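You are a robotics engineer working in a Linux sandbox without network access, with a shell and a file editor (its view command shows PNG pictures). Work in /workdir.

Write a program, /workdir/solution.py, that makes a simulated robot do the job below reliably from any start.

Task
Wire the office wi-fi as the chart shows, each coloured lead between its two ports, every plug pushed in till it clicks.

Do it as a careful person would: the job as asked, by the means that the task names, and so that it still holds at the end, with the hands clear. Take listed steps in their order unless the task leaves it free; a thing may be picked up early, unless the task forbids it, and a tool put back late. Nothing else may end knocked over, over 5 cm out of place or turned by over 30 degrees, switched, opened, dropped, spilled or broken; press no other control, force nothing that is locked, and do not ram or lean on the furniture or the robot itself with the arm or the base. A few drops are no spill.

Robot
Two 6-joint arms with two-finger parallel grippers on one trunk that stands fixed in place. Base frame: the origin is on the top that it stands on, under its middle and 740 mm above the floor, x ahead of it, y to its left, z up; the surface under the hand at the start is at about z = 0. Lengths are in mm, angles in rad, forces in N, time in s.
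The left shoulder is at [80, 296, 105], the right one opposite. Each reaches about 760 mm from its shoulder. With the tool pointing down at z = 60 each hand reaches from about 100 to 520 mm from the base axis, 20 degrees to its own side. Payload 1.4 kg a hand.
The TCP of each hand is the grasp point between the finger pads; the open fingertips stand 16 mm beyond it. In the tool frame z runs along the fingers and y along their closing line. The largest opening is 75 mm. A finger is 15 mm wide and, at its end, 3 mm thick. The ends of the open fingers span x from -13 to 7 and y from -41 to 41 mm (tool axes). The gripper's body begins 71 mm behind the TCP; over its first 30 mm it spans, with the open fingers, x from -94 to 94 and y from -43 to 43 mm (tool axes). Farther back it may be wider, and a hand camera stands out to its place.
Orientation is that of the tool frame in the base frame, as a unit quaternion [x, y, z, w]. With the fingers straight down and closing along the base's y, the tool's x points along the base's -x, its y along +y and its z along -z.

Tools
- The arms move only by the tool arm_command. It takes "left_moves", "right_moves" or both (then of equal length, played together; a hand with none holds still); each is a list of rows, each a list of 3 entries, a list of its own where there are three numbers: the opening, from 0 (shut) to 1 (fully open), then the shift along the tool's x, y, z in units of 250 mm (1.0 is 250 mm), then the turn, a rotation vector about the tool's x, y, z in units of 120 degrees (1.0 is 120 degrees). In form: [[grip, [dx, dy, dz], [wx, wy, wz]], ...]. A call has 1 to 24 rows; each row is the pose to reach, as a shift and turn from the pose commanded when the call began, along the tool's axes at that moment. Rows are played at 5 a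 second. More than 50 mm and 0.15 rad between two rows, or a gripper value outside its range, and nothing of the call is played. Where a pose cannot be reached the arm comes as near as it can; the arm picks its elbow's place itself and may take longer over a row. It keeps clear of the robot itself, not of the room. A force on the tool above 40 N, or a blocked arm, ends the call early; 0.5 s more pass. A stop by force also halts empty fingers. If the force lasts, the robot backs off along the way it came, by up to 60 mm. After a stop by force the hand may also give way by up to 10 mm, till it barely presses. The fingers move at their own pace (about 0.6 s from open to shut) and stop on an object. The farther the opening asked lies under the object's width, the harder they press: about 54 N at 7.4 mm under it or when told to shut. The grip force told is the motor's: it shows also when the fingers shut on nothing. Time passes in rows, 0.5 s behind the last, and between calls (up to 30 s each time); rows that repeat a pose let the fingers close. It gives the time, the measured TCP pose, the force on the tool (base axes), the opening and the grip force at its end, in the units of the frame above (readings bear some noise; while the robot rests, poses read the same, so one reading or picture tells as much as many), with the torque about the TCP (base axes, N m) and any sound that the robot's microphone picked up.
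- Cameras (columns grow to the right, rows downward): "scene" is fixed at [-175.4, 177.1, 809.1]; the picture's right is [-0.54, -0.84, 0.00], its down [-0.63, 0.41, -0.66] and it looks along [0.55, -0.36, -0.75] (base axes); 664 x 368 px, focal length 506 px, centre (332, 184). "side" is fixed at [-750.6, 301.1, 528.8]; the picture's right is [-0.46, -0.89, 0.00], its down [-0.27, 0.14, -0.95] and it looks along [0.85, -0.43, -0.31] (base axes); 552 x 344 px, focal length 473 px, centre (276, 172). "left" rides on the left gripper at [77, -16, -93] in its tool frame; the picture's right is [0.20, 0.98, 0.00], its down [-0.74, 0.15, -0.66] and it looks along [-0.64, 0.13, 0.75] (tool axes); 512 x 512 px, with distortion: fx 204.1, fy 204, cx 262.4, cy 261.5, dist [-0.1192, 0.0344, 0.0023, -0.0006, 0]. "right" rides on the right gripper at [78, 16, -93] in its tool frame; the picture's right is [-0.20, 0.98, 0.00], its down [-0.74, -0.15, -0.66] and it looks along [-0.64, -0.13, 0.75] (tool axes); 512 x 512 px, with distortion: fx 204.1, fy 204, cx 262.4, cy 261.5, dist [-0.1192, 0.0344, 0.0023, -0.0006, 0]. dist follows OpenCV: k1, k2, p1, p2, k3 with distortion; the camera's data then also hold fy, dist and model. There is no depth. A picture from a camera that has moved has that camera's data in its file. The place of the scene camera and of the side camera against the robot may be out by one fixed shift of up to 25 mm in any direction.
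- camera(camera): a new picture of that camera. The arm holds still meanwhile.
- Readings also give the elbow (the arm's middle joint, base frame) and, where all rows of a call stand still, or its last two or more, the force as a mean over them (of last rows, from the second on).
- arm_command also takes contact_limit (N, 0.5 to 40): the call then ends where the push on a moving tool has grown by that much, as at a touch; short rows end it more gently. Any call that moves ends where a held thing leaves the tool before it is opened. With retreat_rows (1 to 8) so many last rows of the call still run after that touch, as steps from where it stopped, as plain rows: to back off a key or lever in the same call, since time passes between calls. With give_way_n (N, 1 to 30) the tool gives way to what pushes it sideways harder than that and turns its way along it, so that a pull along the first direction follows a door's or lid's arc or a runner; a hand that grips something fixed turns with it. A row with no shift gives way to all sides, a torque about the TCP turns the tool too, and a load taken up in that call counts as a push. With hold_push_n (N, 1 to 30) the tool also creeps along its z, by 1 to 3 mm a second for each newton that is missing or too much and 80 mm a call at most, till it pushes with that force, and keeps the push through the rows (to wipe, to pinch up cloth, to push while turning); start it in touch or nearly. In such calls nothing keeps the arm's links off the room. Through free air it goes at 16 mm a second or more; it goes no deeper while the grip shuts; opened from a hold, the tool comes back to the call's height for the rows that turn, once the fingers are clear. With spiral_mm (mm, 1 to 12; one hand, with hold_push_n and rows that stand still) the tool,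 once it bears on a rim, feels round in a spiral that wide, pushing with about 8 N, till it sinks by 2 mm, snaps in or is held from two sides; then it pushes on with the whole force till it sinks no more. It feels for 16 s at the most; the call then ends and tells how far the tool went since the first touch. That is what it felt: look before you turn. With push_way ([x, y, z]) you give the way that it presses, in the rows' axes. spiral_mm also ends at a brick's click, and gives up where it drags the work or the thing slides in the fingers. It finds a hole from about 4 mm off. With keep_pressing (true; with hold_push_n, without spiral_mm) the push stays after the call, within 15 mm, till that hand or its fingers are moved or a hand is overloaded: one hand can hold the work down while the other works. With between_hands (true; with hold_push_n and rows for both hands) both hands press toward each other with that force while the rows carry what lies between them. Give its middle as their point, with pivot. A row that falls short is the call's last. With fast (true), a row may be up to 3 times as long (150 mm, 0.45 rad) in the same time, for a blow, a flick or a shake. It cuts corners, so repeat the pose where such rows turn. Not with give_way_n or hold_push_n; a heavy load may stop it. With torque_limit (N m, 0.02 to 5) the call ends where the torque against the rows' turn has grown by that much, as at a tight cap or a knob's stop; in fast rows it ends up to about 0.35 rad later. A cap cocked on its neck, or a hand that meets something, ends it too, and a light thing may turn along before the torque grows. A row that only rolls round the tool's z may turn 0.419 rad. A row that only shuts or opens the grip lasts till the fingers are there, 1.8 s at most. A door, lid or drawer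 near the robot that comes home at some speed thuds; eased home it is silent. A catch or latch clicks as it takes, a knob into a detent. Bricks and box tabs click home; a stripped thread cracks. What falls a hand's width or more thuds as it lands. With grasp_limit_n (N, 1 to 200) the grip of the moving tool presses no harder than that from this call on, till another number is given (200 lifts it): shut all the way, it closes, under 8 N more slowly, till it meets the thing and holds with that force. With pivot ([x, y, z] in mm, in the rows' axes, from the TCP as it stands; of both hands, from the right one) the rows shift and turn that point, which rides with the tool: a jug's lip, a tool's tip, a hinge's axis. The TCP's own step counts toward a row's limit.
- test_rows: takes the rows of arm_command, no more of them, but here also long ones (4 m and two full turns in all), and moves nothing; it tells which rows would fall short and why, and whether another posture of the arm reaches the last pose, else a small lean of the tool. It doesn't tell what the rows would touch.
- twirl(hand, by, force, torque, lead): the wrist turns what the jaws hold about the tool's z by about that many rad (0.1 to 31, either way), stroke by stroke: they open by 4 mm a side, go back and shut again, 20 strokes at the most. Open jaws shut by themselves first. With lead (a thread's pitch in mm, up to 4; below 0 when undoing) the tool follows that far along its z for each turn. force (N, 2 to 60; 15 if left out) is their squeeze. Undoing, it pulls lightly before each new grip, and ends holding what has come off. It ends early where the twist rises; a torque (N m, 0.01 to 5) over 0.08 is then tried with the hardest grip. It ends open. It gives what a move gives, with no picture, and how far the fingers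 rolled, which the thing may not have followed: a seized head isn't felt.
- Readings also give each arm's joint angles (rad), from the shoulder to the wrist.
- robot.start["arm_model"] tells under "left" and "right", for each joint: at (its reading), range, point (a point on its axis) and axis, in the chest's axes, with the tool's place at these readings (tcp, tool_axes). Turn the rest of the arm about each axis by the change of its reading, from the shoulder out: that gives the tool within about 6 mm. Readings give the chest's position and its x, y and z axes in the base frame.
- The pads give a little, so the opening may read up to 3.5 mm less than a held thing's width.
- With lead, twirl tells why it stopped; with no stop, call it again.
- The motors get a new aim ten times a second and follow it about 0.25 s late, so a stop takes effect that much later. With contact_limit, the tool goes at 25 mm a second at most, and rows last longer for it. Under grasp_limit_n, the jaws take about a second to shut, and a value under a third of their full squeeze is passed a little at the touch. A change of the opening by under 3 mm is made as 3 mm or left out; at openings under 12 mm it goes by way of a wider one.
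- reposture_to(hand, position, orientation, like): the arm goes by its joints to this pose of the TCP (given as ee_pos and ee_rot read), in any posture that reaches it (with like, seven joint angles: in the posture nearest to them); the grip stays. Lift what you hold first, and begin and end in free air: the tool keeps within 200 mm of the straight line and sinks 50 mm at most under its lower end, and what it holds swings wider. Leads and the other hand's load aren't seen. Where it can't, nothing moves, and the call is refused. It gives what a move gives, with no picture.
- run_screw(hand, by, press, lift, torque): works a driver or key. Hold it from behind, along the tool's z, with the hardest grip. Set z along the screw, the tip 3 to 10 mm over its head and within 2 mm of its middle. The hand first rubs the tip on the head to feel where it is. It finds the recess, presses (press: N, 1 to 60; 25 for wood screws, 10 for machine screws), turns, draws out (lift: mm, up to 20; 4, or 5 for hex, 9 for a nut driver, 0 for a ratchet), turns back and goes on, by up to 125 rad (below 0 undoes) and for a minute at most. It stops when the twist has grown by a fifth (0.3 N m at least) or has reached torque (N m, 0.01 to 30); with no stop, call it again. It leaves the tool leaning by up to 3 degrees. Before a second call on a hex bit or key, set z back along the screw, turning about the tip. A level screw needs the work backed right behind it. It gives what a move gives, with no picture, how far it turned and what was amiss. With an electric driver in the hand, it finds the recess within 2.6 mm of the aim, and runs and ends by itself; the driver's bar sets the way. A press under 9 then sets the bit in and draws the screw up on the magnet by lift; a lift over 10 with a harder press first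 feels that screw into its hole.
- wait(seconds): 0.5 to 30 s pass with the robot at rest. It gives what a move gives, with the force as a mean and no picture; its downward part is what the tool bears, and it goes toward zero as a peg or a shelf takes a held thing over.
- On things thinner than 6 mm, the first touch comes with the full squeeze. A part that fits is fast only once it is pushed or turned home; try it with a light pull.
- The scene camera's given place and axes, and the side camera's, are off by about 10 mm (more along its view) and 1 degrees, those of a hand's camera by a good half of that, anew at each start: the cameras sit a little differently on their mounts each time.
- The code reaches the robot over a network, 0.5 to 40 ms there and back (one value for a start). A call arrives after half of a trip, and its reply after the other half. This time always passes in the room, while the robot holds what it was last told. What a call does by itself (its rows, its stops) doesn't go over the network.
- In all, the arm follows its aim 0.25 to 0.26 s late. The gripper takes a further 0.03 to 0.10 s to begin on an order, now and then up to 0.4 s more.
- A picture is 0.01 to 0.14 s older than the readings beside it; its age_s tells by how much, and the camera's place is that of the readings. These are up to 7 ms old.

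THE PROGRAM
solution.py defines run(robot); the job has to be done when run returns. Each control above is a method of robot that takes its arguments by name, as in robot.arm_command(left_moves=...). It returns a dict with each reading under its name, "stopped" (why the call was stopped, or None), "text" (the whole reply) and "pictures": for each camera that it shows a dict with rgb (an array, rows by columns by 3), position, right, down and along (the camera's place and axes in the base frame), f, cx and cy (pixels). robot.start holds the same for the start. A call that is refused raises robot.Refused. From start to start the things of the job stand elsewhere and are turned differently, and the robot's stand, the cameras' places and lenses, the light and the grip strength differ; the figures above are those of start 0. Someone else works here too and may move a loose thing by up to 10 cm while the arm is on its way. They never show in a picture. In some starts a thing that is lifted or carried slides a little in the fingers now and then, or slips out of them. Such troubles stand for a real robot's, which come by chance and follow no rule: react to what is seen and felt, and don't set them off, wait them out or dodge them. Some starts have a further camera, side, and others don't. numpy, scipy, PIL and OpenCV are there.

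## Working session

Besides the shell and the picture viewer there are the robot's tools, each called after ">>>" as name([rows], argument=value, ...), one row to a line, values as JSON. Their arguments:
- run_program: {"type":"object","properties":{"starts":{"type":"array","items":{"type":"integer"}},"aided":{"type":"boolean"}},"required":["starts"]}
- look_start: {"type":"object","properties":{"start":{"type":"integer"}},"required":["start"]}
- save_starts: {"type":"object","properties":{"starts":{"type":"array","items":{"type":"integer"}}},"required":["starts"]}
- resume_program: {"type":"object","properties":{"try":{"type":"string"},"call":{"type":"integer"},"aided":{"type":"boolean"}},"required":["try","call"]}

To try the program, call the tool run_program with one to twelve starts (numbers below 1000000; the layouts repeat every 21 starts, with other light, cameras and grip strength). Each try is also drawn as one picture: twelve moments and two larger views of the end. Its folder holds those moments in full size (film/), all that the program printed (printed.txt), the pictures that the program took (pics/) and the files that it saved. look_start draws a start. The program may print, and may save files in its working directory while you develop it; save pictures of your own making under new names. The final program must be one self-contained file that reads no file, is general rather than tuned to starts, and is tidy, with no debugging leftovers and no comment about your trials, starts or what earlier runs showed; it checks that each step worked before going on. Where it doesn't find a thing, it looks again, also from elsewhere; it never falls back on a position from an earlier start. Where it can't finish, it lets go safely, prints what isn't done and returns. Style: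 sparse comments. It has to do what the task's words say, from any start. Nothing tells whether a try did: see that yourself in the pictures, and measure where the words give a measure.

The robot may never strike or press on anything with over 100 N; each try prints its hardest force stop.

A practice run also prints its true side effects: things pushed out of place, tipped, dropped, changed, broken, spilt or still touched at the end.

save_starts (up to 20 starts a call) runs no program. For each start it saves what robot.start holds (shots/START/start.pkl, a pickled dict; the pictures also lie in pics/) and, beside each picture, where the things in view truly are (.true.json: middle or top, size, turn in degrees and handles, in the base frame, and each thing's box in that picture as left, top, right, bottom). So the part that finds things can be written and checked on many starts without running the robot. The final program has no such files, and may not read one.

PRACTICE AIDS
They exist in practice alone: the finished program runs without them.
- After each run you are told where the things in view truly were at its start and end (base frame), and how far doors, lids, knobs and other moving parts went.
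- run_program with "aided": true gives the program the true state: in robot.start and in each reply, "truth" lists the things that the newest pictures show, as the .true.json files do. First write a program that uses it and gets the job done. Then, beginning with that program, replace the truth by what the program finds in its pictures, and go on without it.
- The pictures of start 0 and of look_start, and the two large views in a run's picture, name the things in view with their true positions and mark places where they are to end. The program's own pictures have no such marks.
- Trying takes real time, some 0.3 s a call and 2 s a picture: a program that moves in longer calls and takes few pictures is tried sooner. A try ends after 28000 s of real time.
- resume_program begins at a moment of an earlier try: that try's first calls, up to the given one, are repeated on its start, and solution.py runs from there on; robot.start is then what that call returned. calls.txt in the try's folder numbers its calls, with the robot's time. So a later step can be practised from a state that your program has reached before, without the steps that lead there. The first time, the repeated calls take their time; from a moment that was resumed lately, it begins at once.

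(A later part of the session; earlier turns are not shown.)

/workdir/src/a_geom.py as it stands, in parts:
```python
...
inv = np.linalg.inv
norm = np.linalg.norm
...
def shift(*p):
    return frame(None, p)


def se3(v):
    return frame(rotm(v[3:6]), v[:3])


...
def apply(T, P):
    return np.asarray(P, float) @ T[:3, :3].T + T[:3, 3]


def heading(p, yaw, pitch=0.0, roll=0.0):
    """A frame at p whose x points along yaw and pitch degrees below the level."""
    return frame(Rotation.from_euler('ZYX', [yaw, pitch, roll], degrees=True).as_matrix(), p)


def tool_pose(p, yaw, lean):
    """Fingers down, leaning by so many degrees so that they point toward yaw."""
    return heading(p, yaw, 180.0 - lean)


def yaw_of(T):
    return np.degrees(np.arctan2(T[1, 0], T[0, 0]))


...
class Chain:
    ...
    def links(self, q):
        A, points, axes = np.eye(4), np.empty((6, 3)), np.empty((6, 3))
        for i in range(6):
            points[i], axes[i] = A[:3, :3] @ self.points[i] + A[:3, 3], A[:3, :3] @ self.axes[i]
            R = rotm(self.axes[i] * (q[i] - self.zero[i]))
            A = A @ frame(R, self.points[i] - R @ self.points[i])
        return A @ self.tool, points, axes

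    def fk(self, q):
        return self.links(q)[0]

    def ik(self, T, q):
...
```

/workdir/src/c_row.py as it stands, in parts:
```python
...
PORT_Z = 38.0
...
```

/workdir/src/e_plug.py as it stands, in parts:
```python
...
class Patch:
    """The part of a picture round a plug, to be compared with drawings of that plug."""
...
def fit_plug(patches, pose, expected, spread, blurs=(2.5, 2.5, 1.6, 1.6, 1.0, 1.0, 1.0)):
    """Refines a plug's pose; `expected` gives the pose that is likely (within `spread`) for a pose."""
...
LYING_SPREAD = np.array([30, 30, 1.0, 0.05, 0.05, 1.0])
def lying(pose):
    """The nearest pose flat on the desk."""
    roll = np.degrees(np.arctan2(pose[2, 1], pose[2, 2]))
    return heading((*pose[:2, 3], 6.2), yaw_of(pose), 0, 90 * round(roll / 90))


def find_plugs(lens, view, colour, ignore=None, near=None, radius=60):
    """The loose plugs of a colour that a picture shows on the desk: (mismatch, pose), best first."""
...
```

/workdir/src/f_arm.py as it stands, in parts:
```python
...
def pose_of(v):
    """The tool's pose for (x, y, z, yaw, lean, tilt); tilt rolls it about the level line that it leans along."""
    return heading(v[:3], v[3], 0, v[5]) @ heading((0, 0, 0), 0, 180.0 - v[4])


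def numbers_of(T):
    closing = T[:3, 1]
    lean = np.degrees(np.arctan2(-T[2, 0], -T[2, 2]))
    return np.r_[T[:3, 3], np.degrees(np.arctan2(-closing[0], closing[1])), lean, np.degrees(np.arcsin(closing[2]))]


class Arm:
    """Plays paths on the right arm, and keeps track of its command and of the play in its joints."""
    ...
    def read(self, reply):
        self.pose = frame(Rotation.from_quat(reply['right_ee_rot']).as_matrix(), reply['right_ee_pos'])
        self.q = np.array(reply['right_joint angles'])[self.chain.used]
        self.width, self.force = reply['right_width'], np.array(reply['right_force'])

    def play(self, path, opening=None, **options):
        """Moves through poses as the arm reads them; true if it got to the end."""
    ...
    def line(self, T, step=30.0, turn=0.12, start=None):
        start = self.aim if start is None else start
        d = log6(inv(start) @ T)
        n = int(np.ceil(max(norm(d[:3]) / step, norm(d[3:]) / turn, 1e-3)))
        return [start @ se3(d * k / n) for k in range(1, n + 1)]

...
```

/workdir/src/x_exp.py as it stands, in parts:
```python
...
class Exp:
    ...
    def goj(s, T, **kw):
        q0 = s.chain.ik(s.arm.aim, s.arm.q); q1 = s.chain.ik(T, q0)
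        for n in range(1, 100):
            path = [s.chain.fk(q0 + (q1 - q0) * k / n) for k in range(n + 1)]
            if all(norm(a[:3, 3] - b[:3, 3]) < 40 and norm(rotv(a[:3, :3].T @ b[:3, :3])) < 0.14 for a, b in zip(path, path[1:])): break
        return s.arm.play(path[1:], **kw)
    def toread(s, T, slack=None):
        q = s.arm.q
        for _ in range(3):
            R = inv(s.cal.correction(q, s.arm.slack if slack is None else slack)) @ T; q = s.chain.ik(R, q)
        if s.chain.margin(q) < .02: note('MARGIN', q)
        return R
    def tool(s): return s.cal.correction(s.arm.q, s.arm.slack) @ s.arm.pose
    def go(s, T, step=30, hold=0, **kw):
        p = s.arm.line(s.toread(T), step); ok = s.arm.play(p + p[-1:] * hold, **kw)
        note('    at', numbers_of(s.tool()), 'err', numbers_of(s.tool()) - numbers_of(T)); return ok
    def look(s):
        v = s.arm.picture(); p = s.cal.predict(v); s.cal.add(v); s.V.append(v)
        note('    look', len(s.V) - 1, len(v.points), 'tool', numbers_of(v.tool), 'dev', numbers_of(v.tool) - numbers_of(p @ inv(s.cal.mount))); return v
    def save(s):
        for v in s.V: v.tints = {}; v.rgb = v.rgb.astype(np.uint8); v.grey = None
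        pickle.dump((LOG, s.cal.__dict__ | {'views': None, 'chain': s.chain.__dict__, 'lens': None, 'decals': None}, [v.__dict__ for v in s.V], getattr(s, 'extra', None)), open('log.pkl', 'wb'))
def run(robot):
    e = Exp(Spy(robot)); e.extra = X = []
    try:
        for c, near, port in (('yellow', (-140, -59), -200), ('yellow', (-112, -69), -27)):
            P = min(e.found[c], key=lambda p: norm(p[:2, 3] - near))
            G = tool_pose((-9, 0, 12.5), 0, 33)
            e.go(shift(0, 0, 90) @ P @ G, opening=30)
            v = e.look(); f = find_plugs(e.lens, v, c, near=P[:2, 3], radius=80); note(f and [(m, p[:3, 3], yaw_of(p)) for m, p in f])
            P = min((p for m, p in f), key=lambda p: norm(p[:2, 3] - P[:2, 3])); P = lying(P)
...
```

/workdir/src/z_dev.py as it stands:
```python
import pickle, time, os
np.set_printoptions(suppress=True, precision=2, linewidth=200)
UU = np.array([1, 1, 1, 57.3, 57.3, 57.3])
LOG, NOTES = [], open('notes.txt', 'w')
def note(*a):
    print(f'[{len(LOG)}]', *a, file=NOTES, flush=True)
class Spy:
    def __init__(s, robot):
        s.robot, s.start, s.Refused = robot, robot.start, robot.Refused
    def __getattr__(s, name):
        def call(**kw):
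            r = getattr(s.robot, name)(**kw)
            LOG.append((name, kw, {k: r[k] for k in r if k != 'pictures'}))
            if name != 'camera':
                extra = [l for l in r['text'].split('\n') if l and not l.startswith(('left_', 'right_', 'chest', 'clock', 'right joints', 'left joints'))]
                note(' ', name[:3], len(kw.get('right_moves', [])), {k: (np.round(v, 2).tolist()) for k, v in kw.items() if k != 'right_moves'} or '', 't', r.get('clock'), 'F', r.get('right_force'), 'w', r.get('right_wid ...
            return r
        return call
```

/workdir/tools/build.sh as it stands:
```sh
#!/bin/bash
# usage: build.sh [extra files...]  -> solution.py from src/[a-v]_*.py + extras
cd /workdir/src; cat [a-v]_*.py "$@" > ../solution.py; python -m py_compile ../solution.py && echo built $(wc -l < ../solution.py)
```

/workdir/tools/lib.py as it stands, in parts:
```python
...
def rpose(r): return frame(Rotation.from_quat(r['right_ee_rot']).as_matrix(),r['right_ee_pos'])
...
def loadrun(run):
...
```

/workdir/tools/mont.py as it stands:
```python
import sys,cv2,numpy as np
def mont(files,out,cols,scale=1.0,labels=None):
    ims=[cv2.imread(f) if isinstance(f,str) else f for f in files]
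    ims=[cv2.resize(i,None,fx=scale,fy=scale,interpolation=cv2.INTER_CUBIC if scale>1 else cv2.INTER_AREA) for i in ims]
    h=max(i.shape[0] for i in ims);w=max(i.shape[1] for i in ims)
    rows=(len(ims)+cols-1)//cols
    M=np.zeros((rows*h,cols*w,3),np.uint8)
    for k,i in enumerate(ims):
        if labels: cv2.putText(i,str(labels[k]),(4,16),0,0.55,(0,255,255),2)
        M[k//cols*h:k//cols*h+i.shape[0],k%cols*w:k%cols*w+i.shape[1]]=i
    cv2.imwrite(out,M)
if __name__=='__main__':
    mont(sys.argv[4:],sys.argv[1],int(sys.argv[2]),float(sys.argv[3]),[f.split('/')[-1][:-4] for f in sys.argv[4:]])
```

```bash
cd /workdir; python - <<'EOF'
s=open('src/x_exp.py').read()
open('src/x_exp.py','w').write(s[:s.index('def run(robot)')])
EOF
cat > src/x_2.py <<'EOF'
def run(robot):
    robot = Spy(robot); arm = Arm(robot)
    e = Exp.__new__(Exp); e.arm = arm; e.chain = arm.chain
    e.goj(tool_pose((330, -300, 170), 10, 20))
    B = heading((364.6, -132.8, 0), -44.7)
    P = B @ tool_pose((-27, -75, 56), 90, 33)
    e.goj(shift(0, 0, 80) @ P); e.goj(P)
    def at(d): return B @ shift(*d) @ inv(B) @ P
    def rep(tag, d):
        note(tag, np.array(d, float), 'err', (inv(B) @ arm.pose)[:3, 3] - (inv(B) @ arm.aim)[:3, 3], 'e', (e.chain.ik(arm.aim, arm.q) - e.chain.ik(arm.pose, arm.q)) * 1e3)
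    def mv(tag, d, step=30, hold=0, **kw):
        p = arm.line(at(d), step); arm.play(p + p[-1:] * hold, **kw); rep(tag, d)
    rep('start', (0, 0, 0))
    for k in range(3): arm.read(robot.wait(seconds=1.0 + 2 * k)); rep('wait', (0, 0, 0))
    for k in range(3): mv('still', (0, 0, 0), hold=3)
    for ax in np.eye(3)[[1, 0, 2]]:
        for u in list(range(1, 9)) + list(range(7, -1, -1)): mv('stair', ax * u)
    for step, hold, kw in ((10, 0, {}), (2.5, 0, {}), (2.5, 4, {}), (1, 0, {})):
        for k in range(3):
            mv('back', (0, -10, 0), step, hold, **kw); mv(f'fwd {step} {hold}', (0, 0, 0), step, hold, **kw)
        arm.read(robot.wait(seconds=2.0)); rep('wait', (0, 0, 0))
    pickle.dump(LOG, open('log.pkl', 'wb'))
EOF
tools/build.sh z_dev.py x_exp.py x_2.py
```

```text
built 850
```

>>> run_program(starts=[0])

```text
start 0: the program ran to its end; ended at 110 s after 85 calls; force stops 0; side effects: none; picture: runs/007_start0/film.png
truly, at the start (base frame, mm): red lead middle [160.0, -60.0, 4.0]; red plug middle [162.0, -197.0, 6.0], turned -173.0 degrees; red plug middle [200.0, -191.0, 6.0], turned -170.0 degrees; yellow lead middle [118.0, -87.0, 5.0]; yellow plug middle [241.0, -104.0, 7.0], turned -91.0 degrees; yellow plug middle [228.0, -77.0, 6.0], turned -104.0 degrees; blue lead middle [488.0, -296.0, 3.0]; blue plug middle [394.0, -252.0, 6.0], turned 80.0 degrees; blue plug middle [400.0, -214.0, 6.0], turned 80.0 degrees; green lead middle [337.0, -316.0, 3.0]; green plug middle [279.0, -189.0, 6.0], turned 17.0 degrees; green plug middle [315.0, -178.0, 6.0], turned 17.0 degrees; wiring chart middle [519.0, 33.0, 163.0], turned -42.0 degrees
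truly, at the end (base frame, mm): red lead middle [160.0, -60.0, 4.0]; red plug middle [162.0, -197.0, 6.0], turned -173.0 degrees; red plug middle [200.0, -191.0, 6.0], turned -170.0 degrees; yellow lead middle [118.0, -87.0, 5.0]; yellow plug middle [241.0, -104.0, 7.0], turned -91.0 degrees; yellow plug middle [228.0, -77.0, 6.0], turned -104.0 degrees; blue lead middle [488.0, -296.0, 3.0]; blue plug middle [394.0, -252.0, 6.0], turned 80.0 degrees; blue plug middle [400.0, -214.0, 6.0], turned 80.0 degrees; green lead middle [337.0, -316.0, 3.0]; green plug middle [279.0, -189.0, 6.0], turned 17.0 degrees; green plug middle [315.0, -178.0, 6.0], turned 17.0 degrees; wiring chart middle [519.0, 33.0, 163.0], turned -42.0 degrees
```

```bash
cd /workdir/runs/007_start0; grep -v ' arm \| wai ' notes.txt | cut -c1-200
```

```text
[3] start [0. 0. 0.] err [0.16 0.05 3.1 ] e [  1.37   5.31   8.47 -11.46  -0.12  -5.98]
[4] wait [0. 0. 0.] err [ 0.16 -0.1   2.9 ] e [  1.59   5.64   7.45 -10.81  -0.    -5.79]
[5] wait [0. 0. 0.] err [ 0.09 -0.17  2.8 ] e [  1.37   5.71   7.09 -10.85   0.33  -4.13]
[6] wait [0. 0. 0.] err [ 0.02 -0.24  2.6 ] e [  1.17   5.87   6.16 -10.04   0.22  -4.31]
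[7] still [0. 0. 0.] err [-0.05 -0.31  2.6 ] e [  0.96   6.27   5.89 -10.14   0.11  -4.49]
[8] still [0. 0. 0.] err [-0.05 -0.31  2.6 ] e [  0.96   6.27   5.89 -10.14   0.11  -4.49]
[9] still [0. 0. 0.] err [-0.12 -0.38  2.5 ] e [  0.9    4.82   7.12 -11.84   0.29  -4.42]
[10] stair [0. 1. 0.] err [ 0.66 -1.17  1.2 ] e [ 3.94  3.28  3.8  -9.71 -0.62 -3.57]
[11] stair [0. 2. 0.] err [ 0.38 -0.75  0.5 ] e [ 3.64  3.    0.11 -3.45  1.72 -2.04]
[12] stair [0. 3. 0.] err [-0.47 -1.75  0.2 ] e [ 1.58  6.12 -2.46 -5.98  1.3  -1.86]
[13] stair [0. 4. 0.] err [-0.18 -2.47 -1.  ] e [ 4.17  3.54 -4.29 -5.86  3.06  0.66]
[14] stair [0. 5. 0.] err [-0.75 -2.62 -1.2 ] e [ 1.93  4.55 -5.76 -5.41  2.36  0.55]
[15] stair [0. 6. 0.] err [-0.6  -3.05 -1.7 ] e [ 3.19  5.39 -8.39 -3.81  3.01  1.64]
[16] stair [0. 7. 0.] err [-0.1  -2.99 -0.7 ] e [ 5.09  7.44 -6.28 -6.33  3.78  3.16]
[17] stair [0. 8. 0.] err [-0.52 -2.44 -0.9 ] e [ 4.12  3.81 -4.23 -6.31  5.4   1.88]
[18] stair [0. 7. 0.] err [-0.66 -1.58 -0.7 ] e [ 2.25  2.91 -3.7  -3.25  4.58  0.79]
[19] stair [0. 6. 0.] err [-0.45 -0.65 -0.3 ] e [ 1.81 -0.65  0.38 -3.71  4.35  0.39]
[20] stair [0. 5. 0.] err [ 0.61 -0.29  0.6 ] e [ 4.01  1.29  1.45 -2.68  2.27 -1.07]
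[21] stair [0. 4. 0.] err [-0.09  1.14  1.  ] e [ 0.41 -3.37  6.16 -2.66  3.18 -1.08]
[22] stair [0. 3. 0.] err [0.32 1.   0.6 ] e [ 2.4  -3.8   4.73 -0.76  3.78 -1.19]
[23] stair [0. 2. 0.] err [-0.24  1.58  1.4 ] e [-2.58 -2.5   6.52 -1.36 -0.95 -5.06]
[24] stair [0. 1. 0.] err [-0.11  1.03  0.7 ] e [ 0.36 -1.61  3.01  0.65  2.94 -1.25]
[25] stair [0. 0. 0.] err [-0.47  1.25  0.2 ] e [-3.08 -2.62  1.72  3.27 -0.77 -3.67]
[26] stair [1. 0. 0.] err [-0.69  0.75  0.6 ] e [-3.31  0.35  1.42  0.64 -0.88 -3.87]
[27] stair [2. 0. 0.] err [-0.7   0.75  0.4 ] e [-3.35  0.14  0.73  1.55 -0.89 -3.91]
[28] stair [3. 0. 0.] err [-0.22  0.24  0.6 ] e [-0.59  3.63 -1.48  2.13 -0.07 -3.49]
[29] stair [4. 0. 0.] err [-1.29  0.17  0.6 ] e [-5.1   5.71 -2.96  2.26 -2.42 -7.41]
[30] stair [5. 0. 0.] err [-1.09 -0.19 -0.  ] e [-3.53  4.11 -3.56  1.9  -0.95 -4.08]
[31] stair [6. 0. 0.] err [-1.46 -0.26 -0.  ] e [-4.96  5.06 -4.22  1.86 -1.69 -5.33]
[32] stair [7. 0. 0.] err [-1.61 -0.55  0.1 ] e [-6.67  6.95 -5.01  1.26 -4.92 -8.11]
[33] stair [8. 0. 0.] err [-0.98 -0.77 -0.7 ] e [-1.96  3.65 -5.42  2.02  0.05 -2.57]
[34] stair [7. 0. 0.] err [-0.34 -0.55 -0.6 ] e [ 0.44  1.78 -3.7   1.76  1.29 -0.47]
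[35] stair [6. 0. 0.] err [ 0.03 -0.91 -0.6 ] e [ 2.65  0.85 -2.32 -1.01  2.59  1.61]
[36] stair [5. 0. 0.] err [ 0.46 -0.76 -0.6 ] e [ 4.26 -0.49 -1.39 -0.88  3.43  3.02]
[37] stair [4. 0. 0.] err [-0.45 -0.4  -0.5 ] e [ 1.42 -2.27  0.73 -2.86  4.49  1.98]
[38] stair [3. 0. 0.] err [ 0.62 -0.33 -0.5 ] e [ 5.89 -4.39  2.25 -3.03  6.79  5.88]
[39] stair [2. 0. 0.] err [ 0.5   0.24 -0.4 ] e [ 5.89 -4.67  1.96 -0.28  8.53  5.16]
[40] stair [1. 0. 0.] err [ 0.79  0.25 -0.  ] e [ 7.17 -4.61  3.59 -2.16  9.22  6.24]
[41] stair [0. 0. 0.] err [0.38 0.82 0.9 ] e [ 3.03 -2.87  5.35 -2.74  5.34  3.69]
[42] stair [0. 0. 1.] err [ 0.38  0.82 -0.1 ] e [ 3.03 -4.2   2.09  1.84  5.34  3.69]
[43] stair [0. 0. 2.] err [ 0.02  0.05 -0.8 ] e [ 2.69 -1.34 -2.69  3.82  5.17  3.4 ]
[44] stair [0. 0. 3.] err [ 0.02 -0.1  -1.8 ] e [ 4.44 -2.34 -6.21  7.88  8.43  6.2 ]
[45] stair [0. 0. 4.] err [ 0.16 -0.1  -1.7 ] e [ 5.04 -4.3  -3.72  5.24  8.13  4.37]
[46] stair [0. 0. 5.] err [ 0.09 -0.73 -2.7 ] e [ 5.85 -4.58 -6.95  6.66  8.74  5.22]
[47] stair [0. 0. 6.] err [-0.19 -0.31 -2.8 ] e [ 2.4  -5.91 -6.37  7.78  5.05  2.79]
[48] stair [0. 0. 7.] err [-0.05 -0.59 -2.7 ] e [ 3.45 -4.76 -6.67  6.76  5.6   3.69]
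[49] stair [0. 0. 8.] err [ 0.02 -0.38 -2.3 ] e [ 3.33 -3.25 -6.81  7.72  4.89  1.61]
[50] stair [0. 0. 7.] err [-0.2  -0.73 -1.3 ] e [ 2.94 -0.24 -4.67  2.64  4.69  1.28]
[51] stair [0. 0. 6.] err [ 0.51 -0.59 -0.2 ] e [ 5.82 -0.41 -0.08 -1.89  5.75  1.95]
[52] stair [0. 0. 5.] err [-0.05 -0.17  0.6 ] e [ 2.7  -0.48  3.28 -5.03  4.57  1.06]
[53] stair [0. 0. 4.] err [ 0.02 -0.1   1.6 ] e [ 4.46  2.23  4.7  -7.21  7.99  4.38]
[54] stair [0. 0. 3.] err [0.02 0.19 2.  ] e [ 3.9   3.3   4.94 -6.48  7.51  3.73]
[55] stair [0. 0. 2.] err [-0.48 -0.02  1.2 ] e [ 2.2   2.31  2.96 -5.18  6.82  2.41]
[56] stair [0. 0. 1.] err [ 0.23 -0.31  1.6 ] e [ 4.14  0.96  6.52 -9.93  5.33  2.3 ]
[57] stair [0. 0. 0.] err [0.09 0.4  2.3 ] e [ 3.88  2.83  6.51 -7.58  7.49  3.73]
[58] back [  0. -10.   0.] err [-0.3   2.41  1.7 ] e [-4.5  -1.9   5.68  3.17 -1.51 -4.55]
[59] fwd 10 0 [0. 0. 0.] err [ 0.15 -2.78 -1.5 ] e [ 7.76  3.1  -5.9  -4.96  7.63  6.95]
[60] back [  0. -10.   0.] err [-0.59  2.13  0.8 ] e [-5.1  -5.14  5.5   2.45 -0.99 -2.95]
[61] fwd 10 0 [0. 0. 0.] err [-0.63 -1.72 -1.5 ] e [ 2.82 -1.73 -2.2  -4.95  5.31  2.77]
[62] back [  0. -10.   0.] err [0.54 1.84 0.9 ] e [ 0.32 -3.73  4.38  3.57  1.23 -0.23]
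[63] fwd 10 0 [0. 0. 0.] err [ 0.01 -2.64 -1.7 ] e [ 6.92  2.48 -6.34 -3.76  7.2   6.22]
[64] wait [0. 0. 0.] err [-0.06 -1.72 -0.9 ] e [ 6.88  0.25 -1.97 -5.26  9.46  6.28]
[65] back [  0. -10.   0.] err [-0.02  1.84  0.6 ] e [-2.1  -4.93  4.52  3.09  0.14 -2.18]
[66] fwd 2.5 0 [0. 0. 0.] err [ 0.37 -1.44 -0.5 ] e [ 8.06  2.41 -3.07 -2.62  9.7   6.99]
[67] back [  0. -10.   0.] err [0.33 1.77 0.7 ] e [-0.63 -1.57  1.48  6.4   0.55 -1.21]
[68] fwd 2.5 0 [0. 0. 0.] err [-0.42 -2.78 -1.  ] e [ 5.55  3.38 -3.57 -8.72  7.05  5.82]
[69] back [  0. -10.   0.] err [0.19 1.35 0.5 ] e [-0.46 -1.58  1.37  4.55  0.82 -0.91]
[70] fwd 2.5 0 [0. 0. 0.] err [-0.49 -2.99 -1.8 ] e [ 7.02  4.99 -8.78 -3.22  9.52  6.41]
[71] wait [0. 0. 0.] err [-0.56 -2.92 -1.7 ] e [ 6.6   4.95 -8.35 -3.54  9.3   6.04]
[72] back [  0. -10.   0.] err [0.61 1.63 0.6 ] e [ 0.99 -3.37  2.92  4.55  1.58  0.34]
[73] fwd 2.5 4 [0. 0. 0.] err [-0.91 -2.57 -1.4 ] e [ 4.51  4.71 -7.12 -3.81  7.81  2.38]
[74] back [  0. -10.   0.] err [-0.3   2.13  0.4 ] e [-3.93 -4.13  2.45  6.59 -1.   -3.91]
[75] fwd 2.5 4 [0. 0. 0.] err [-0.63 -2.57 -1.1 ] e [ 5.73  4.44 -5.55 -5.66  8.88  5.27]
[76] back [  0. -10.   0.] err [0.61 1.06 1.  ] e [ 1.92 -0.48  2.82  1.61  2.07  1.15]
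[77] fwd 2.5 4 [0. 0. 0.] err [ 0.15 -2.64 -1.3 ] e [ 9.38  1.4  -3.61 -7.14 10.93  8.61]
[78] wait [0. 0. 0.] err [ 0.22 -2.57 -1.2 ] e [ 9.58  1.13 -3.02 -7.49 11.03  8.78]
[79] back [  0. -10.   0.] err [0.26 1.56 1.4 ] e [-0.49 -1.44  4.99  0.8   0.8  -0.93]
[80] fwd 1 0 [0. 0. 0.] err [-0.91 -1.86 -1.2 ] e [ 3.39  1.84 -4.34 -3.89  7.68  3.23]
[81] back [  0. -10.   0.] err [-0.1   0.92  0.2 ] e [-0.94 -1.71  1.03  2.79  1.19  0.67]
[82] fwd 1 0 [0. 0. 0.] err [-0.13 -2.08 -0.3 ] e [ 5.46  4.65 -2.99 -6.29  6.19  3.61]
[83] back [  0. -10.   0.] err [-0.02  1.7   0.8 ] e [-1.97 -2.31  3.03  3.87  0.02 -2.22]
[84] fwd 1 0 [0. 0. 0.] err [-0.77 -1.72 -1.2 ] e [ 2.1   2.79 -5.48 -1.75  4.9   2.52]
[85] wait [0. 0. 0.] err [-0.77 -1.72 -1.2 ] e [ 3.8   1.02 -3.79 -3.68  7.89  3.59]
```

```bash
cd /workdir/tools; cat > t2.py <<'EOF'
from lib import *
LOG,cal,V,X=loadrun('006_start0'); ch=cal.chain
# walk backwards from free-air readings to recover the command
def back(i1,i0):
    aim=rpose(LOG[i1-1][2])
    for i in range(i1,i0-1,-1):
        n,kw,r=LOG[i-1]
        if n!='arm_command': continue
        q=np.array(r['right_joint angles'])[ch.used]; qc=ch.ik(aim,q)
        T,p,ax=ch.links(q); J=np.vstack([np.cross(ax,T[:3,3]-p).T/1000,ax.T]); tau=J.T@np.r_[r['right_force'],r['right_torque']]
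        print(i,'e',np.round((qc-q)*1e3,1),'tau',tau,'ratio',np.round(-tau/(qc-q)),r['right_force'],r['right_torque'])
        if 'hold_push_n' in kw: break
        w=kw['right_moves'][-1]; aim=aim@inv(se3(np.r_[np.array(w[1])*250,np.array(w[2])*np.radians(120)]))
back(45,41); back(82,78)
aim=rpose(LOG[66][2])
for i in range(69,77):
    n,kw,r=LOG[i-1]
    if n!='arm_command': continue
    w=kw['right_moves'][-1]; aim=aim@se3(np.r_[np.array(w[1])*250,np.array(w[2])*np.radians(120)])
    q=np.array(r['right_joint angles'])[ch.used]; qc=ch.ik(aim,q)
    T,p,ax=ch.links(q); J=np.vstack([np.cross(ax,T[:3,3]-p).T/1000,ax.T]); tau=J.T@np.r_[r['right_force'],r['right_torque']]
    print(i,'e',np.round((qc-q)*1e3,1),'tau',tau,'ratio',np.round(-tau/(qc-q)),r['right_force'],r['right_torque'])
print(J.T@[.707,.707,0,0,0,0])
EOF
python t2.py
```

```text
45 e [ 1.5  0.2 -0.3  1.6  1.2  1. ] tau [ 0.22  0.68  0.55  0.09 -0.19  0.1 ] ratio [ -144. -4461.  2053.   -58.   158.  -106.] [-0.4, 0.8, -1.9] [-0.01, 0.1, -0.04]
43 e [ -32.4   18.7  -15.7 -239.3   76.7  -14.2] tau [ 2.16 -1.15  2.55  2.68 -0.81  0.23] ratio [ 67.  61. 162.  11.  11.  16.] [-12.3, -8.9, 4.8] [0.24, -0.52, -0.19]
41 e [ -27.4   17.7  -15.7 -244.3   55.7  -14.2] tau [ 1.86 -1.9   1.69  2.55 -0.79  0.2 ] ratio [ 68. 107. 108.  10.  14.  14.] [-11.2, -8.5, 7.6] [0.18, -0.33, -0.15]
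82 e [-0.3  0.1  0.9  0.8  0.2  1.1] tau [ 0.15 -0.27 -1.13 -0.75 -0.09  0.03] ratio [ 437. 2707. 1200.  888.  429.  -23.] [2.6, 2.0, 1.2] [-0.03, 0.07, -0.03]
80 e [   0.8   10.8  -31.  -228.    43.1   -9.1] tau [ 0.88 -0.67  2.83  2.73 -0.35  0.21] ratio [-1125.    62.    91.    12.     8.    24.] [-12.4, -4.1, 3.2] [0.03, -0.32, -0.06]
78 e [   1.8    8.8  -31.  -256.    32.1  -11.1] tau [ 0.91  0.07  3.58  3.17 -0.37  0.16] ratio [-513.   -8.  116.   12.   12.   14.] [-12.5, -4.4, 2.0] [-0.05, 0.01, 0.08]
69 e [-0.7 -4.1  3.9 -0.7  0.6  4.7] tau [ 0.02  0.   -0.2  -0.18 -0.03  0.04] ratio [  32.    1.   51. -241.   44.   -9.] [0.6, 0.6, -0.2] [0.02, 0.0, -0.04]
71 e [ 1.5  7.3 -6.9  6.1 -3.2  2.3] tau [ 0.28  0.14  0.27  0.16 -0.12  0.01] ratio [-188.  -19.   39.  -26.  -37.   -5.] [-0.8, 0.5, -0.3] [-0.04, 0.01, 0.02]
72 e [ 4.6 10.7 -9.  -4.7  0.9  4.8] tau [ 0.11 -0.03  0.8   0.59 -0.07  0.01] ratio [-25.   3.  89. 124.  76.  -2.] [-2.9, -1.4, 0.3] [0.06, -0.1, 0.02]
73 e [  4.6  15.8  -8.3 -25.1   2.9   4.3] tau [-0.07 -0.3   0.94  0.91  0.02  0.01] ratio [ 15.  19. 113.  36.  -7.  -3.] [-4.1, -2.8, 1.7] [0.03, -0.07, 0.01]
74 e [  5.3  20.1  -6.8 -44.4  -2.    2.5] tau [-0.05 -0.81  0.81  1.07 -0.03  0.03] ratio [ 10.  40. 119.  24. -17. -14.] [-5.5, -3.6, 3.5] [0.09, -0.12, 0.01]
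75 e [  7.1  26.2  -6.4 -60.3  -2.1   3.7] tau [-0.5  -1.16  0.54  1.03  0.2  -0.05] ratio [70. 44. 84. 17. 96. 14.] [-5.1, -5.1, 4.6] [0.1, -0.16, 0.03]
76 e [  8.7  31.2  -6.2 -78.   -5.2   1.8] tau [-0.52 -1.67  0.66  1.45  0.16  0.04] ratio [ 59.  53. 105.  19.  32. -19.] [-7.3, -6.3, 6.7] [0.13, -0.17, -0.03]
[ 0.07 -0.05 -0.3  -0.22 -0.04  0.  ]
```

```bash
cd /workdir; cat > src/x_3.py <<'EOF'
KP = np.array([80, 80, 80, 10, 10, 10.])
def loaded(e, T, G, F, tip):
    R = e.toread(T @ G); q = e.chain.ik(R, e.arm.q); _, p, ax = e.chain.links(q)
    back = R @ inv(T @ G); at = apply(back @ T, (tip, 0, 0)); f = back[:3, :3] @ F
    return e.chain.fk(q + (np.cross(ax, at - p) @ f) / 1000 / KP)
def insert(e, G, port, tip):
    arm = e.arm; home = heading((port, -13, PORT_Z), 90)
    def state():
        P = e.tool() @ inv(G); t = apply(P, (tip, 0, 0)) - (port, 0, PORT_Z)
        note('      tip', t, 'ang', Rotation.from_matrix((inv(home) @ P)[:3, :3]).as_euler('ZYX', degrees=True)); return t
    def seen():
        v = e.look(); P = v.tool @ inv(G); t = apply(P, (tip, 0, 0)) - (port, 0, PORT_Z); note('      SEEN', t); return t
    e.go(shift(0, -45, 0) @ home @ G, step=15); e.look()
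    bias = np.zeros(3)
    def cmd(t, F): return loaded(e, shift(*(np.array(t) + bias)) @ shift(0, 13 - tip, 0) @ home, G, np.array(F, float), tip)
    def wiggle(t, F, r0, r1, n=18):
        a = np.arange(n) * np.pi / 3
        return [cmd(np.array(t) + r * np.array([np.cos(b), 0, np.sin(b)]), F) for r, b in zip(np.linspace(r0, r1, n), a)]
    arm.play(arm.line(cmd((0, -5, 0), (0, 0, 0)), 10)); state()
    for k in range(3):
        arm.play(wiggle((0, -5, 0), (0, 0, 0), 3, 0, 12)); state(); t = seen(); bias[[0, 2]] -= t[[0, 2]] * (1 if k == 0 else .5)
    for k in range(8):
        arm.play(wiggle((0, 0, 0), (0, 1.5, 0), 2.5, 0)); t = state()
        if t[1] > 1: break
        t = seen(); bias[[0, 2]] -= t[[0, 2]] * .7
    else: return
    seen()
    for F in (2, 3, 4, 6, 8, 10, 12, 15, 18, 21, 24, 27, 30):
        arm.play(arm.line(cmd((0, min(t[1] + 2, tip - 13), 0), (0, F, 0)), 10, .05)); note('F', F); t = state()
        if 'click' in arm.heard: break
    seen()
    arm.play(arm.line(cmd((0, t[1], 0), (0, 0, 0)), 15, .06)); t = state(); seen()
    arm.play(arm.line(cmd((0, t[1], 0), (0, -3, 0)), 15, .06)); state()
    arm.play(arm.line(cmd((0, t[1], 0), (0, 0, 0)), 15, .06)); state()
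def run(robot):
    e = Exp(Spy(robot)); e.extra = X = []
    try:
        P = min(e.found['yellow'], key=lambda p: norm(p[:2, 3] - (-140, -59)))
        for c, port in (('yellow', -200), ('yellow', -27)):
            G = tool_pose((-9, 0, 12.5), 0, 33)
            e.go(shift(0, 0, 90) @ P @ G, opening=30)
            v = e.look(); f = find_plugs(e.lens, v, c, near=P[:2, 3], radius=80); note(f and [(m, p[:3, 3], yaw_of(p)) for m, p in f])
            f = sorted((lying(p) for m, p in f), key=lambda p: norm(p[:2, 3] - P[:2, 3])); P = f[0]
            e.go(shift(0, 0, 25) @ P @ G); v2 = e.look()
            P = fit_plug([Patch(e.lens, w, w.C, c, P, 8) for w in (v, v2)], P, lying, LYING_SPREAD); note('plug', P[:3, 3], Rotation.from_matrix(P[:3, :3]).as_euler('ZYX', degrees=True))
            P = lying(P)
            e.go(P @ G, step=8); e.look()
            e.arm.play([e.arm.aim] * 2, 0); v = e.look(); H = inv(v.tool) @ P; H[1, 3] = 0
            n = numbers_of(inv(H)); n[[1, 3, 5]] = 0; G = pose_of(n); note('G', n); X.append((len(e.V) - 1, G))
            e.go(shift(0, 0, 45) @ P @ G, step=15); e.look()
            insert(e, G, port, 26)
            e.arm.play([e.arm.aim] * 2, 28); e.look()
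            e.go(shift(0, -15, 40) @ e.tool(), step=15); e.look()
            e.go(shift(0, -30, 30) @ e.tool(), step=30); e.look()
            P = f[-1]
    finally:
        e.save()
EOF
tools/build.sh z_dev.py x_exp.py x_3.py
```

```text
built 885
```

>>> run_program(starts=[0])

```text
start 0: the program ran to its end; ended at 148 s after 107 calls; force stops 0; side effects: none; picture: runs/008_start0/film.png
truly, at the start (base frame, mm): red lead middle [160.0, -60.0, 4.0]; red plug middle [162.0, -197.0, 6.0], turned -173.0 degrees; red plug middle [200.0, -191.0, 6.0], turned -170.0 degrees; yellow lead middle [118.0, -87.0, 5.0]; yellow plug middle [241.0, -104.0, 7.0], turned -91.0 degrees; yellow plug middle [228.0, -77.0, 6.0], turned -104.0 degrees; blue lead middle [488.0, -296.0, 3.0]; blue plug middle [394.0, -252.0, 6.0], turned 80.0 degrees; blue plug middle [400.0, -214.0, 6.0], turned 80.0 degrees; green lead middle [337.0, -316.0, 3.0]; green plug middle [279.0, -189.0, 6.0], turned 17.0 degrees; green plug middle [315.0, -178.0, 6.0], turned 17.0 degrees; wiring chart middle [519.0, 33.0, 163.0], turned -42.0 degrees
truly, at the end (base frame, mm): red lead middle [151.0, -73.0, 6.0]; red plug middle [191.0, -205.0, 7.0], turned -158.0 degrees; red plug middle [202.0, -195.0, 6.0], turned -166.0 degrees; yellow lead middle [195.0, -138.0, 21.0]; yellow plug middle [334.0, -128.0, 39.0], turned -49.0 degrees; yellow plug middle [217.0, -2.0, 38.0], turned -45.0 degrees; blue lead middle [488.0, -296.0, 3.0]; blue plug middle [394.0, -252.0, 6.0], turned 80.0 degrees; blue plug middle [400.0, -214.0, 6.0], turned 80.0 degrees; green lead middle [337.0, -316.0, 3.0]; green plug middle [279.0, -189.0, 6.0], turned 17.0 degrees;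 green plug middle [315.0, -178.0, 6.0], turned 17.0 degrees; wiring chart middle [519.0, 33.0, 163.0], turned -42.0 degrees
```

```bash
cd /workdir/runs/008_start0; tail -n +9 notes.txt | grep -v '    at \|  look ' | cut -c1-200
```

```text
[12]   arm 8  t 21.9 F [-0.3, -2.6, -1.4] w 30.2 0.0 
[13] [(np.float64(0.0036400824606611345), array([-110.78,  -68.91,    5.08]), np.float64(45.04903368895931)), (np.float64(0.005428111187397768), array([-140.95,  -59.49,    6.62]), np.float64(31.44842
[14]   arm 3  t 23.4 F [0.1, 0.0, 1.6] w 30.2 0.1 
[15] plug [-139.6   -58.92    5.54] [30.43  1.    1.24]
[16]   arm 4  t 24.9 F [0.1, -0.4, -0.1] w 30.2 0.0 
[18]   arm 2  t 26.1 F [0.7, -1.2, 0.6] w 12.8 54.3 
[19] G [-9.15  0.   13.05  0.   32.86  0.  ]
[20]   arm 4  t 27.6 F [1.1, 3.0, -0.3] w 12.8 53.7 
[22]   arm 9  t 30.0 F [2.6, -1.1, 0.4] w 12.8 54.1 
[24]   arm 3  t 31.3 F [0.0, -0.5, -0.7] w 12.8 54.5 
[24]       tip [-1.19 -8.42 -2.13] ang [ 0.24  0.53 -0.02]
[25]   arm 12  t 34.2 F [0.0, -0.5, -0.5] w 12.8 54.1 
[25]       tip [-0.07 -5.41 -0.83] ang [0.06 0.15 0.07]
[26]       SEEN [ 0.55 -5.74 -0.9 ]
[27]   arm 12  t 37.3 F [-0.1, -0.8, -0.7] w 12.8 53.5 
[27]       tip [-0.37 -5.48  0.13] ang [0.02 0.17 0.1 ]
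[28]       SEEN [-0.28 -6.01  0.1 ]
[29]   arm 12  t 40.4 F [-0.5, -0.2, -0.3] w 12.8 53.5 
[29]       tip [-0.77 -6.38 -0.01] ang [0.05 0.34 0.11]
[30]       SEEN [-0.27 -6.71  0.25]
[31]   arm 18  t 44.7 F [-1.0, 0.3, -1.6] w 12.8 53.8 
[31]       tip [-0.65  1.14  1.64] ang [-0.17 -0.4   0.23]
[32]       SEEN [-0.82  0.45  1.46]
[33]   arm 1  t 45.6 F [-1.5, -3.2, -0.4] w 12.8 53.8 
[33] F 2
[33]       tip [0.56 2.39 0.66] ang [-0.19  0.09 -0.08]
[34]   arm 1  t 46.3 F [-3.4, -5.4, -0.2] w 12.8 53.8 
[34] F 3
[34]       tip [0.38 3.5  0.97] ang [-0.22  0.04 -0.21]
[35]   arm 1  t 47.0 F [-4.4, -5.0, -0.8] w 12.8 54.5 
[35] F 4
[35]       tip [0.53 4.56 1.13] ang [-0.32 -0.06 -0.19]
[36]   arm 2  t 48.0 F [-2.3, -1.5, -0.7] w 12.8 53.9 
[36] F 6
[36]       tip [0.7  6.6  1.26] ang [-0.26 -0.48 -0.26]
[37]   arm 2  t 48.9 F [-8.1, -9.4, 0.5] w 12.8 53.8 
[37] F 8
[37]       tip [0.49 8.91 1.33] ang [-0.4  -0.64 -0.38]
[38]   arm 2  t 49.9 F [-8.5, -10.4, -1.4] w 12.8 54.0 
[38] F 10
[38]       tip [ 0.77 10.23  1.69] ang [-0.29 -0.38 -0.31]
[39]   arm 2  t 50.8 F [-11.1, -10.1, 3.0] w 12.8 54.3 
[39] F 12
[39]       tip [ 1.4  11.02  1.91] ang [-0.37 -0.22 -0.38]
[40]   arm 3  t 51.9 F [-13.1, -15.9, -0.7] w 12.8 53.8 
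[40] F 15
[40]       tip [ 1.89 12.1   2.41] ang [-0.51 -0.2  -0.46]
[41]   arm 3  t 53.6 F [1.1, 0.8, -3.5] w 12.8 53.9 stopped in row 3 (right hand): the arm was blocked; the commanded pose is now the measured one heard: snap stops so far: 1 stopped in row 3 (right h
[41] F 18
[41]       tip [ 0.58 11.9   0.44] ang [-0.07 -0.04 -0.43]
[42]   arm 16  t 57.8 F [0.6, 0.5, -3.6] w 12.8 53.9 stopped in row 16 (right hand): the arm was blocked; the commanded pose is now the measured one stops so far: 2 stopped in row 16 (right hand): the
[42] F 21
[42]       tip [ 0.49 11.78  0.07] ang [-0.29  0.25  0.23]
[43]   arm 18  t 62.4 F [0.8, 0.1, -3.4] w 12.8 54.6 stopped in row 18 (right hand): the arm was blocked; the commanded pose is now the measured one stops so far: 3 stopped in row 18 (right hand): the
[43] F 24
[43]       tip [ 0.91 11.99  0.11] ang [-0.3  -0.34  0.49]
[44]   arm 20  t 67.0 F [0.4, 2.1, -5.0] w 12.8 53.9 stopped in row 20 (right hand): the arm was blocked; the commanded pose is now the measured one stops so far: 4 stopped in row 20 (right hand): the
[44] F 27
[44]       tip [ 0.95 12.    0.14] ang [-0.24 -0.44  0.23]
[45]   arm 23  t 72.0 F [-1.2, 0.8, -2.4] w 12.8 53.8 stopped in row 23 (right hand): the arm was blocked; the commanded pose is now the measured one stops so far: 5 stopped in row 23 (right hand): th
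[45] F 30
[45]       tip [ 1.04 11.89  0.29] ang [-0.59 -1.14  1.25]
[46]       SEEN [ 0.29 11.83  0.81]
[47]   arm 1  t 72.9 F [-0.7, 0.9, -0.8] w 12.8 53.6  stops so far: 5
[47]       tip [ 1.08 12.42  0.75] ang [-0.69 -0.06  0.81]
[48]       SEEN [ 0.31 11.92  0.68]
[49]   arm 2  t 73.9 F [2.7, 2.6, 0.0] w 12.8 53.2  stops so far: 5
[49]       tip [-0.26 11.3   0.35] ang [-0.53  0.25  0.73]
[50]   arm 2  t 74.9 F [-0.6, -2.8, -0.6] w 12.8 53.6  stops so far: 5
[50]       tip [ 0.54 12.25  0.48] ang [-0.78  0.16  0.78]
[51]   arm 2  t 76.0 F [-0.2, -0.8, -0.3] w 27.8 0.0  stops so far: 5
[53]   arm 3  t 77.3 F [0.0, -1.1, -0.9] w 27.8 0.0  stops so far: 5
[55]   arm 2  t 78.3 F [0.4, -0.5, -2.1] w 27.8 0.1  stops so far: 5
[57]   arm 7  t 80.4 F [0.1, -2.6, -3.4] w 30.8 0.0  stops so far: 5
[58] [(np.float64(0.002794964647492287), array([-109.15,  -63.44,    5.77]), np.float64(56.34244061160725))]
[59]   arm 3  t 81.9 F [-0.2, 1.5, 1.2] w 30.8 0.2  stops so far: 5
[60] plug [-109.49  -63.34    6.41] [54.79  5.48 -1.59]
[61]   arm 4  t 83.4 F [-0.6, 0.2, 2.1] w 30.8 0.0  stops so far: 5
[63]   arm 2  t 84.7 F [0.5, 0.5, 1.4] w 12.8 54.1  stops so far: 5
[64] G [-3.94  0.   15.    0.   34.05  0.  ]
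[65]   arm 4  t 86.1 F [-0.4, -0.7, -2.0] w 12.8 54.4  stops so far: 5
[67]   arm 6  t 88.0 F [-0.2, 1.4, 0.4] w 12.8 53.8  stops so far: 5
[69]   arm 3  t 89.3 F [-1.1, -0.8, -0.5] w 12.8 54.3  stops so far: 5
[69]       tip [ 4.14 -5.21  2.57] ang [-1.72 -1.18  0.23]
[70]   arm 12  t 92.3 F [-0.9, 0.5, 0.3] w 12.8 54.2  stops so far: 5
[70]       tip [ 2.11 -2.55  3.87] ang [-1.23 -1.16 -0.16]
[71]       SEEN [ 1.83 -2.69  4.11]
[72]   arm 12  t 95.5 F [0.2, 0.4, 0.4] w 12.8 54.2  stops so far: 5
[72]       tip [ 0.92 -2.59 -0.05] ang [-1.23 -1.3  -0.11]
[73]       SEEN [ 0.96 -2.55  0.09]
[74]   arm 12  t 98.6 F [-0.8, 0.0, 0.3] w 12.8 54.0  stops so far: 5
[74]       tip [ 0.82 -1.98  0.43] ang [-1.43 -1.43 -0.1 ]
[75]       SEEN [ 1.32 -2.04  0.61]
[76]   arm 18  t 103.0 F [-1.1, -0.6, -0.5] w 12.8 54.0  stops so far: 5
[76]       tip [ 0.77  0.84 -1.81] ang [-1.77 -0.9  -0.17]
[77]       SEEN [ 1.86 -0.02 -1.99]
[78]   arm 18  t 107.3 F [-2.1, -1.8, 0.7] w 12.8 53.8  stops so far: 5
[78]       tip [ 0.33  0.97 -0.7 ] ang [-1.81 -0.92 -0.32]
[79]       SEEN [ 1.29  0.17 -0.77]
[80]   arm 18  t 111.7 F [-0.3, -1.2, 0.4] w 12.8 53.9  stops so far: 5
[80]       tip [-0.17  0.77  0.02] ang [-1.76 -0.84 -0.47]
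[81]       SEEN [ 0.97  0.19 -0.22]
[82]   arm 18  t 116.0 F [-0.9, -0.5, -0.3] w 12.8 53.7  stops so far: 5
[82]       tip [-1.06  2.66  1.64] ang [-1.77 -1.22 -0.42]
[83]       SEEN [-0.29  2.21  1.6 ]
[84]   arm 1  t 117.0 F [-4.8, -4.0, 1.4] w 12.8 54.3  stops so far: 5
[84] F 2
[84]       tip [-0.94  3.91  1.56] ang [-1.85 -0.98 -0.33]
[85]   arm 1  t 117.7 F [-4.0, -3.5, 3.1] w 12.8 54.0  stops so far: 5
[85] F 3
[85]       tip [-0.98  4.93  1.84] ang [-1.83 -1.12 -0.37]
[86]   arm 1  t 118.5 F [-6.6, -6.4, 0.6] w 12.8 54.4  stops so far: 5
[86] F 4
[86]       tip [-1.04  5.22  1.91] ang [-1.84 -0.88 -0.29]
[87]   arm 2  t 119.4 F [-5.4, -4.8, -2.6] w 12.8 54.3  stops so far: 5
[87] F 6
[87]       tip [-0.92  6.57  2.3 ] ang [-1.63 -1.17 -0.21]
[88]   arm 2  t 120.4 F [-4.9, -6.1, 2.2] w 12.8 54.0  stops so far: 5
[88] F 8
[88]       tip [-0.58  7.65  2.63] ang [-1.95 -0.93 -0.16]
[89]   arm 2  t 121.4 F [-6.6, -6.4, 3.6] w 12.8 53.7  stops so far: 5
[89] F 10
[89]       tip [-0.55  7.84  2.92] ang [-2.06 -1.01 -0.16]
[90]   arm 2  t 122.3 F [-11.5, -9.8, -2.2] w 12.8 54.0  stops so far: 5
[90] F 12
[90]       tip [-0.44  8.34  3.33] ang [-2.16 -1.03 -0.13]
[91]   arm 3  t 123.5 F [-13.9, -12.6, 0.8] w 12.8 54.8  stops so far: 5
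[91] F 15
[91]       tip [-0.12  9.35  3.8 ] ang [-2.22 -1.22 -0.21]
[92]   arm 3  t 124.7 F [-19.8, -14.0, -0.8] w 12.8 54.0  stops so far: 5
[92] F 18
[92]       tip [ 0.1  10.73  4.35] ang [-2.14 -1.19 -0.07]
[93]   arm 3  t 126.3 F [0.5, 0.2, -3.9] w 12.8 53.9 stopped in row 3 (right hand): the arm was blocked; the commanded pose is now the measured one stops so far: 6 stopped in row 3 (right hand): the a
[93] F 21
[93]       tip [0.62 5.9  1.3 ] ang [-2.58  0.19 -0.13]
[94]   arm 19  t 131.0 F [1.5, 1.1, -5.0] w 12.8 53.9 stopped in row 19 (right hand): the arm was blocked; the commanded pose is now the measured one stops so far: 7 stopped in row 19 (right hand): th
[94] F 24
[94]       tip [0.67 5.84 1.06] ang [-2.12 -0.44 -0.52]
[95]   arm 21  t 135.8 F [2.0, 0.8, -4.4] w 12.8 54.0 stopped in row 21 (right hand): the arm was blocked; the commanded pose is now the measured one stops so far: 8 stopped in row 21 (right hand): th
[95] F 27
[95]       tip [0.84 6.27 1.26] ang [-2.1  -1.05 -0.65]
[96]   arm 23  t 140.7 F [0.6, 0.9, -3.3] w 12.8 53.5 stopped in row 22 (right hand): the arm was blocked; the commanded pose is now the measured one stops so far: 9 stopped in row 22 (right hand): th
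[96] F 30
[96]       tip [0.99 6.13 1.23] ang [-2.08 -1.82 -1.25]
[97]       SEEN [-0.11  6.68  1.47]
[98]   arm 1  t 141.6 F [-2.7, -3.6, 3.0] w 12.8 53.5  stops so far: 9
[98]       tip [-1.24  6.95  1.49] ang [-1.46 -1.27 -0.71]
[99]       SEEN [-0.15  6.56  1.43]
[100]   arm 2  t 142.7 F [0.5, -2.8, 0.6] w 12.8 53.7  stops so far: 9
[100]       tip [-1.17  6.28  1.04] ang [-1.48 -0.49 -0.68]
[101]   arm 2  t 143.6 F [-5.5, -2.7, 1.0] w 12.8 53.8  stops so far: 9
[101]       tip [-1.26  7.08  1.49] ang [-1.39 -0.66 -0.52]
[102]   arm 2  t 145.2 F [0.0, -0.7, 0.1] w 27.8 0.0  stops so far: 9
[104]   arm 4  t 146.7 F [0.5, 1.3, -1.1] w 27.8 0.1  stops so far: 9
[106]   arm 2  t 147.8 F [-0.1, 0.8, -2.0] w 27.8 0.0  stops so far: 9
```

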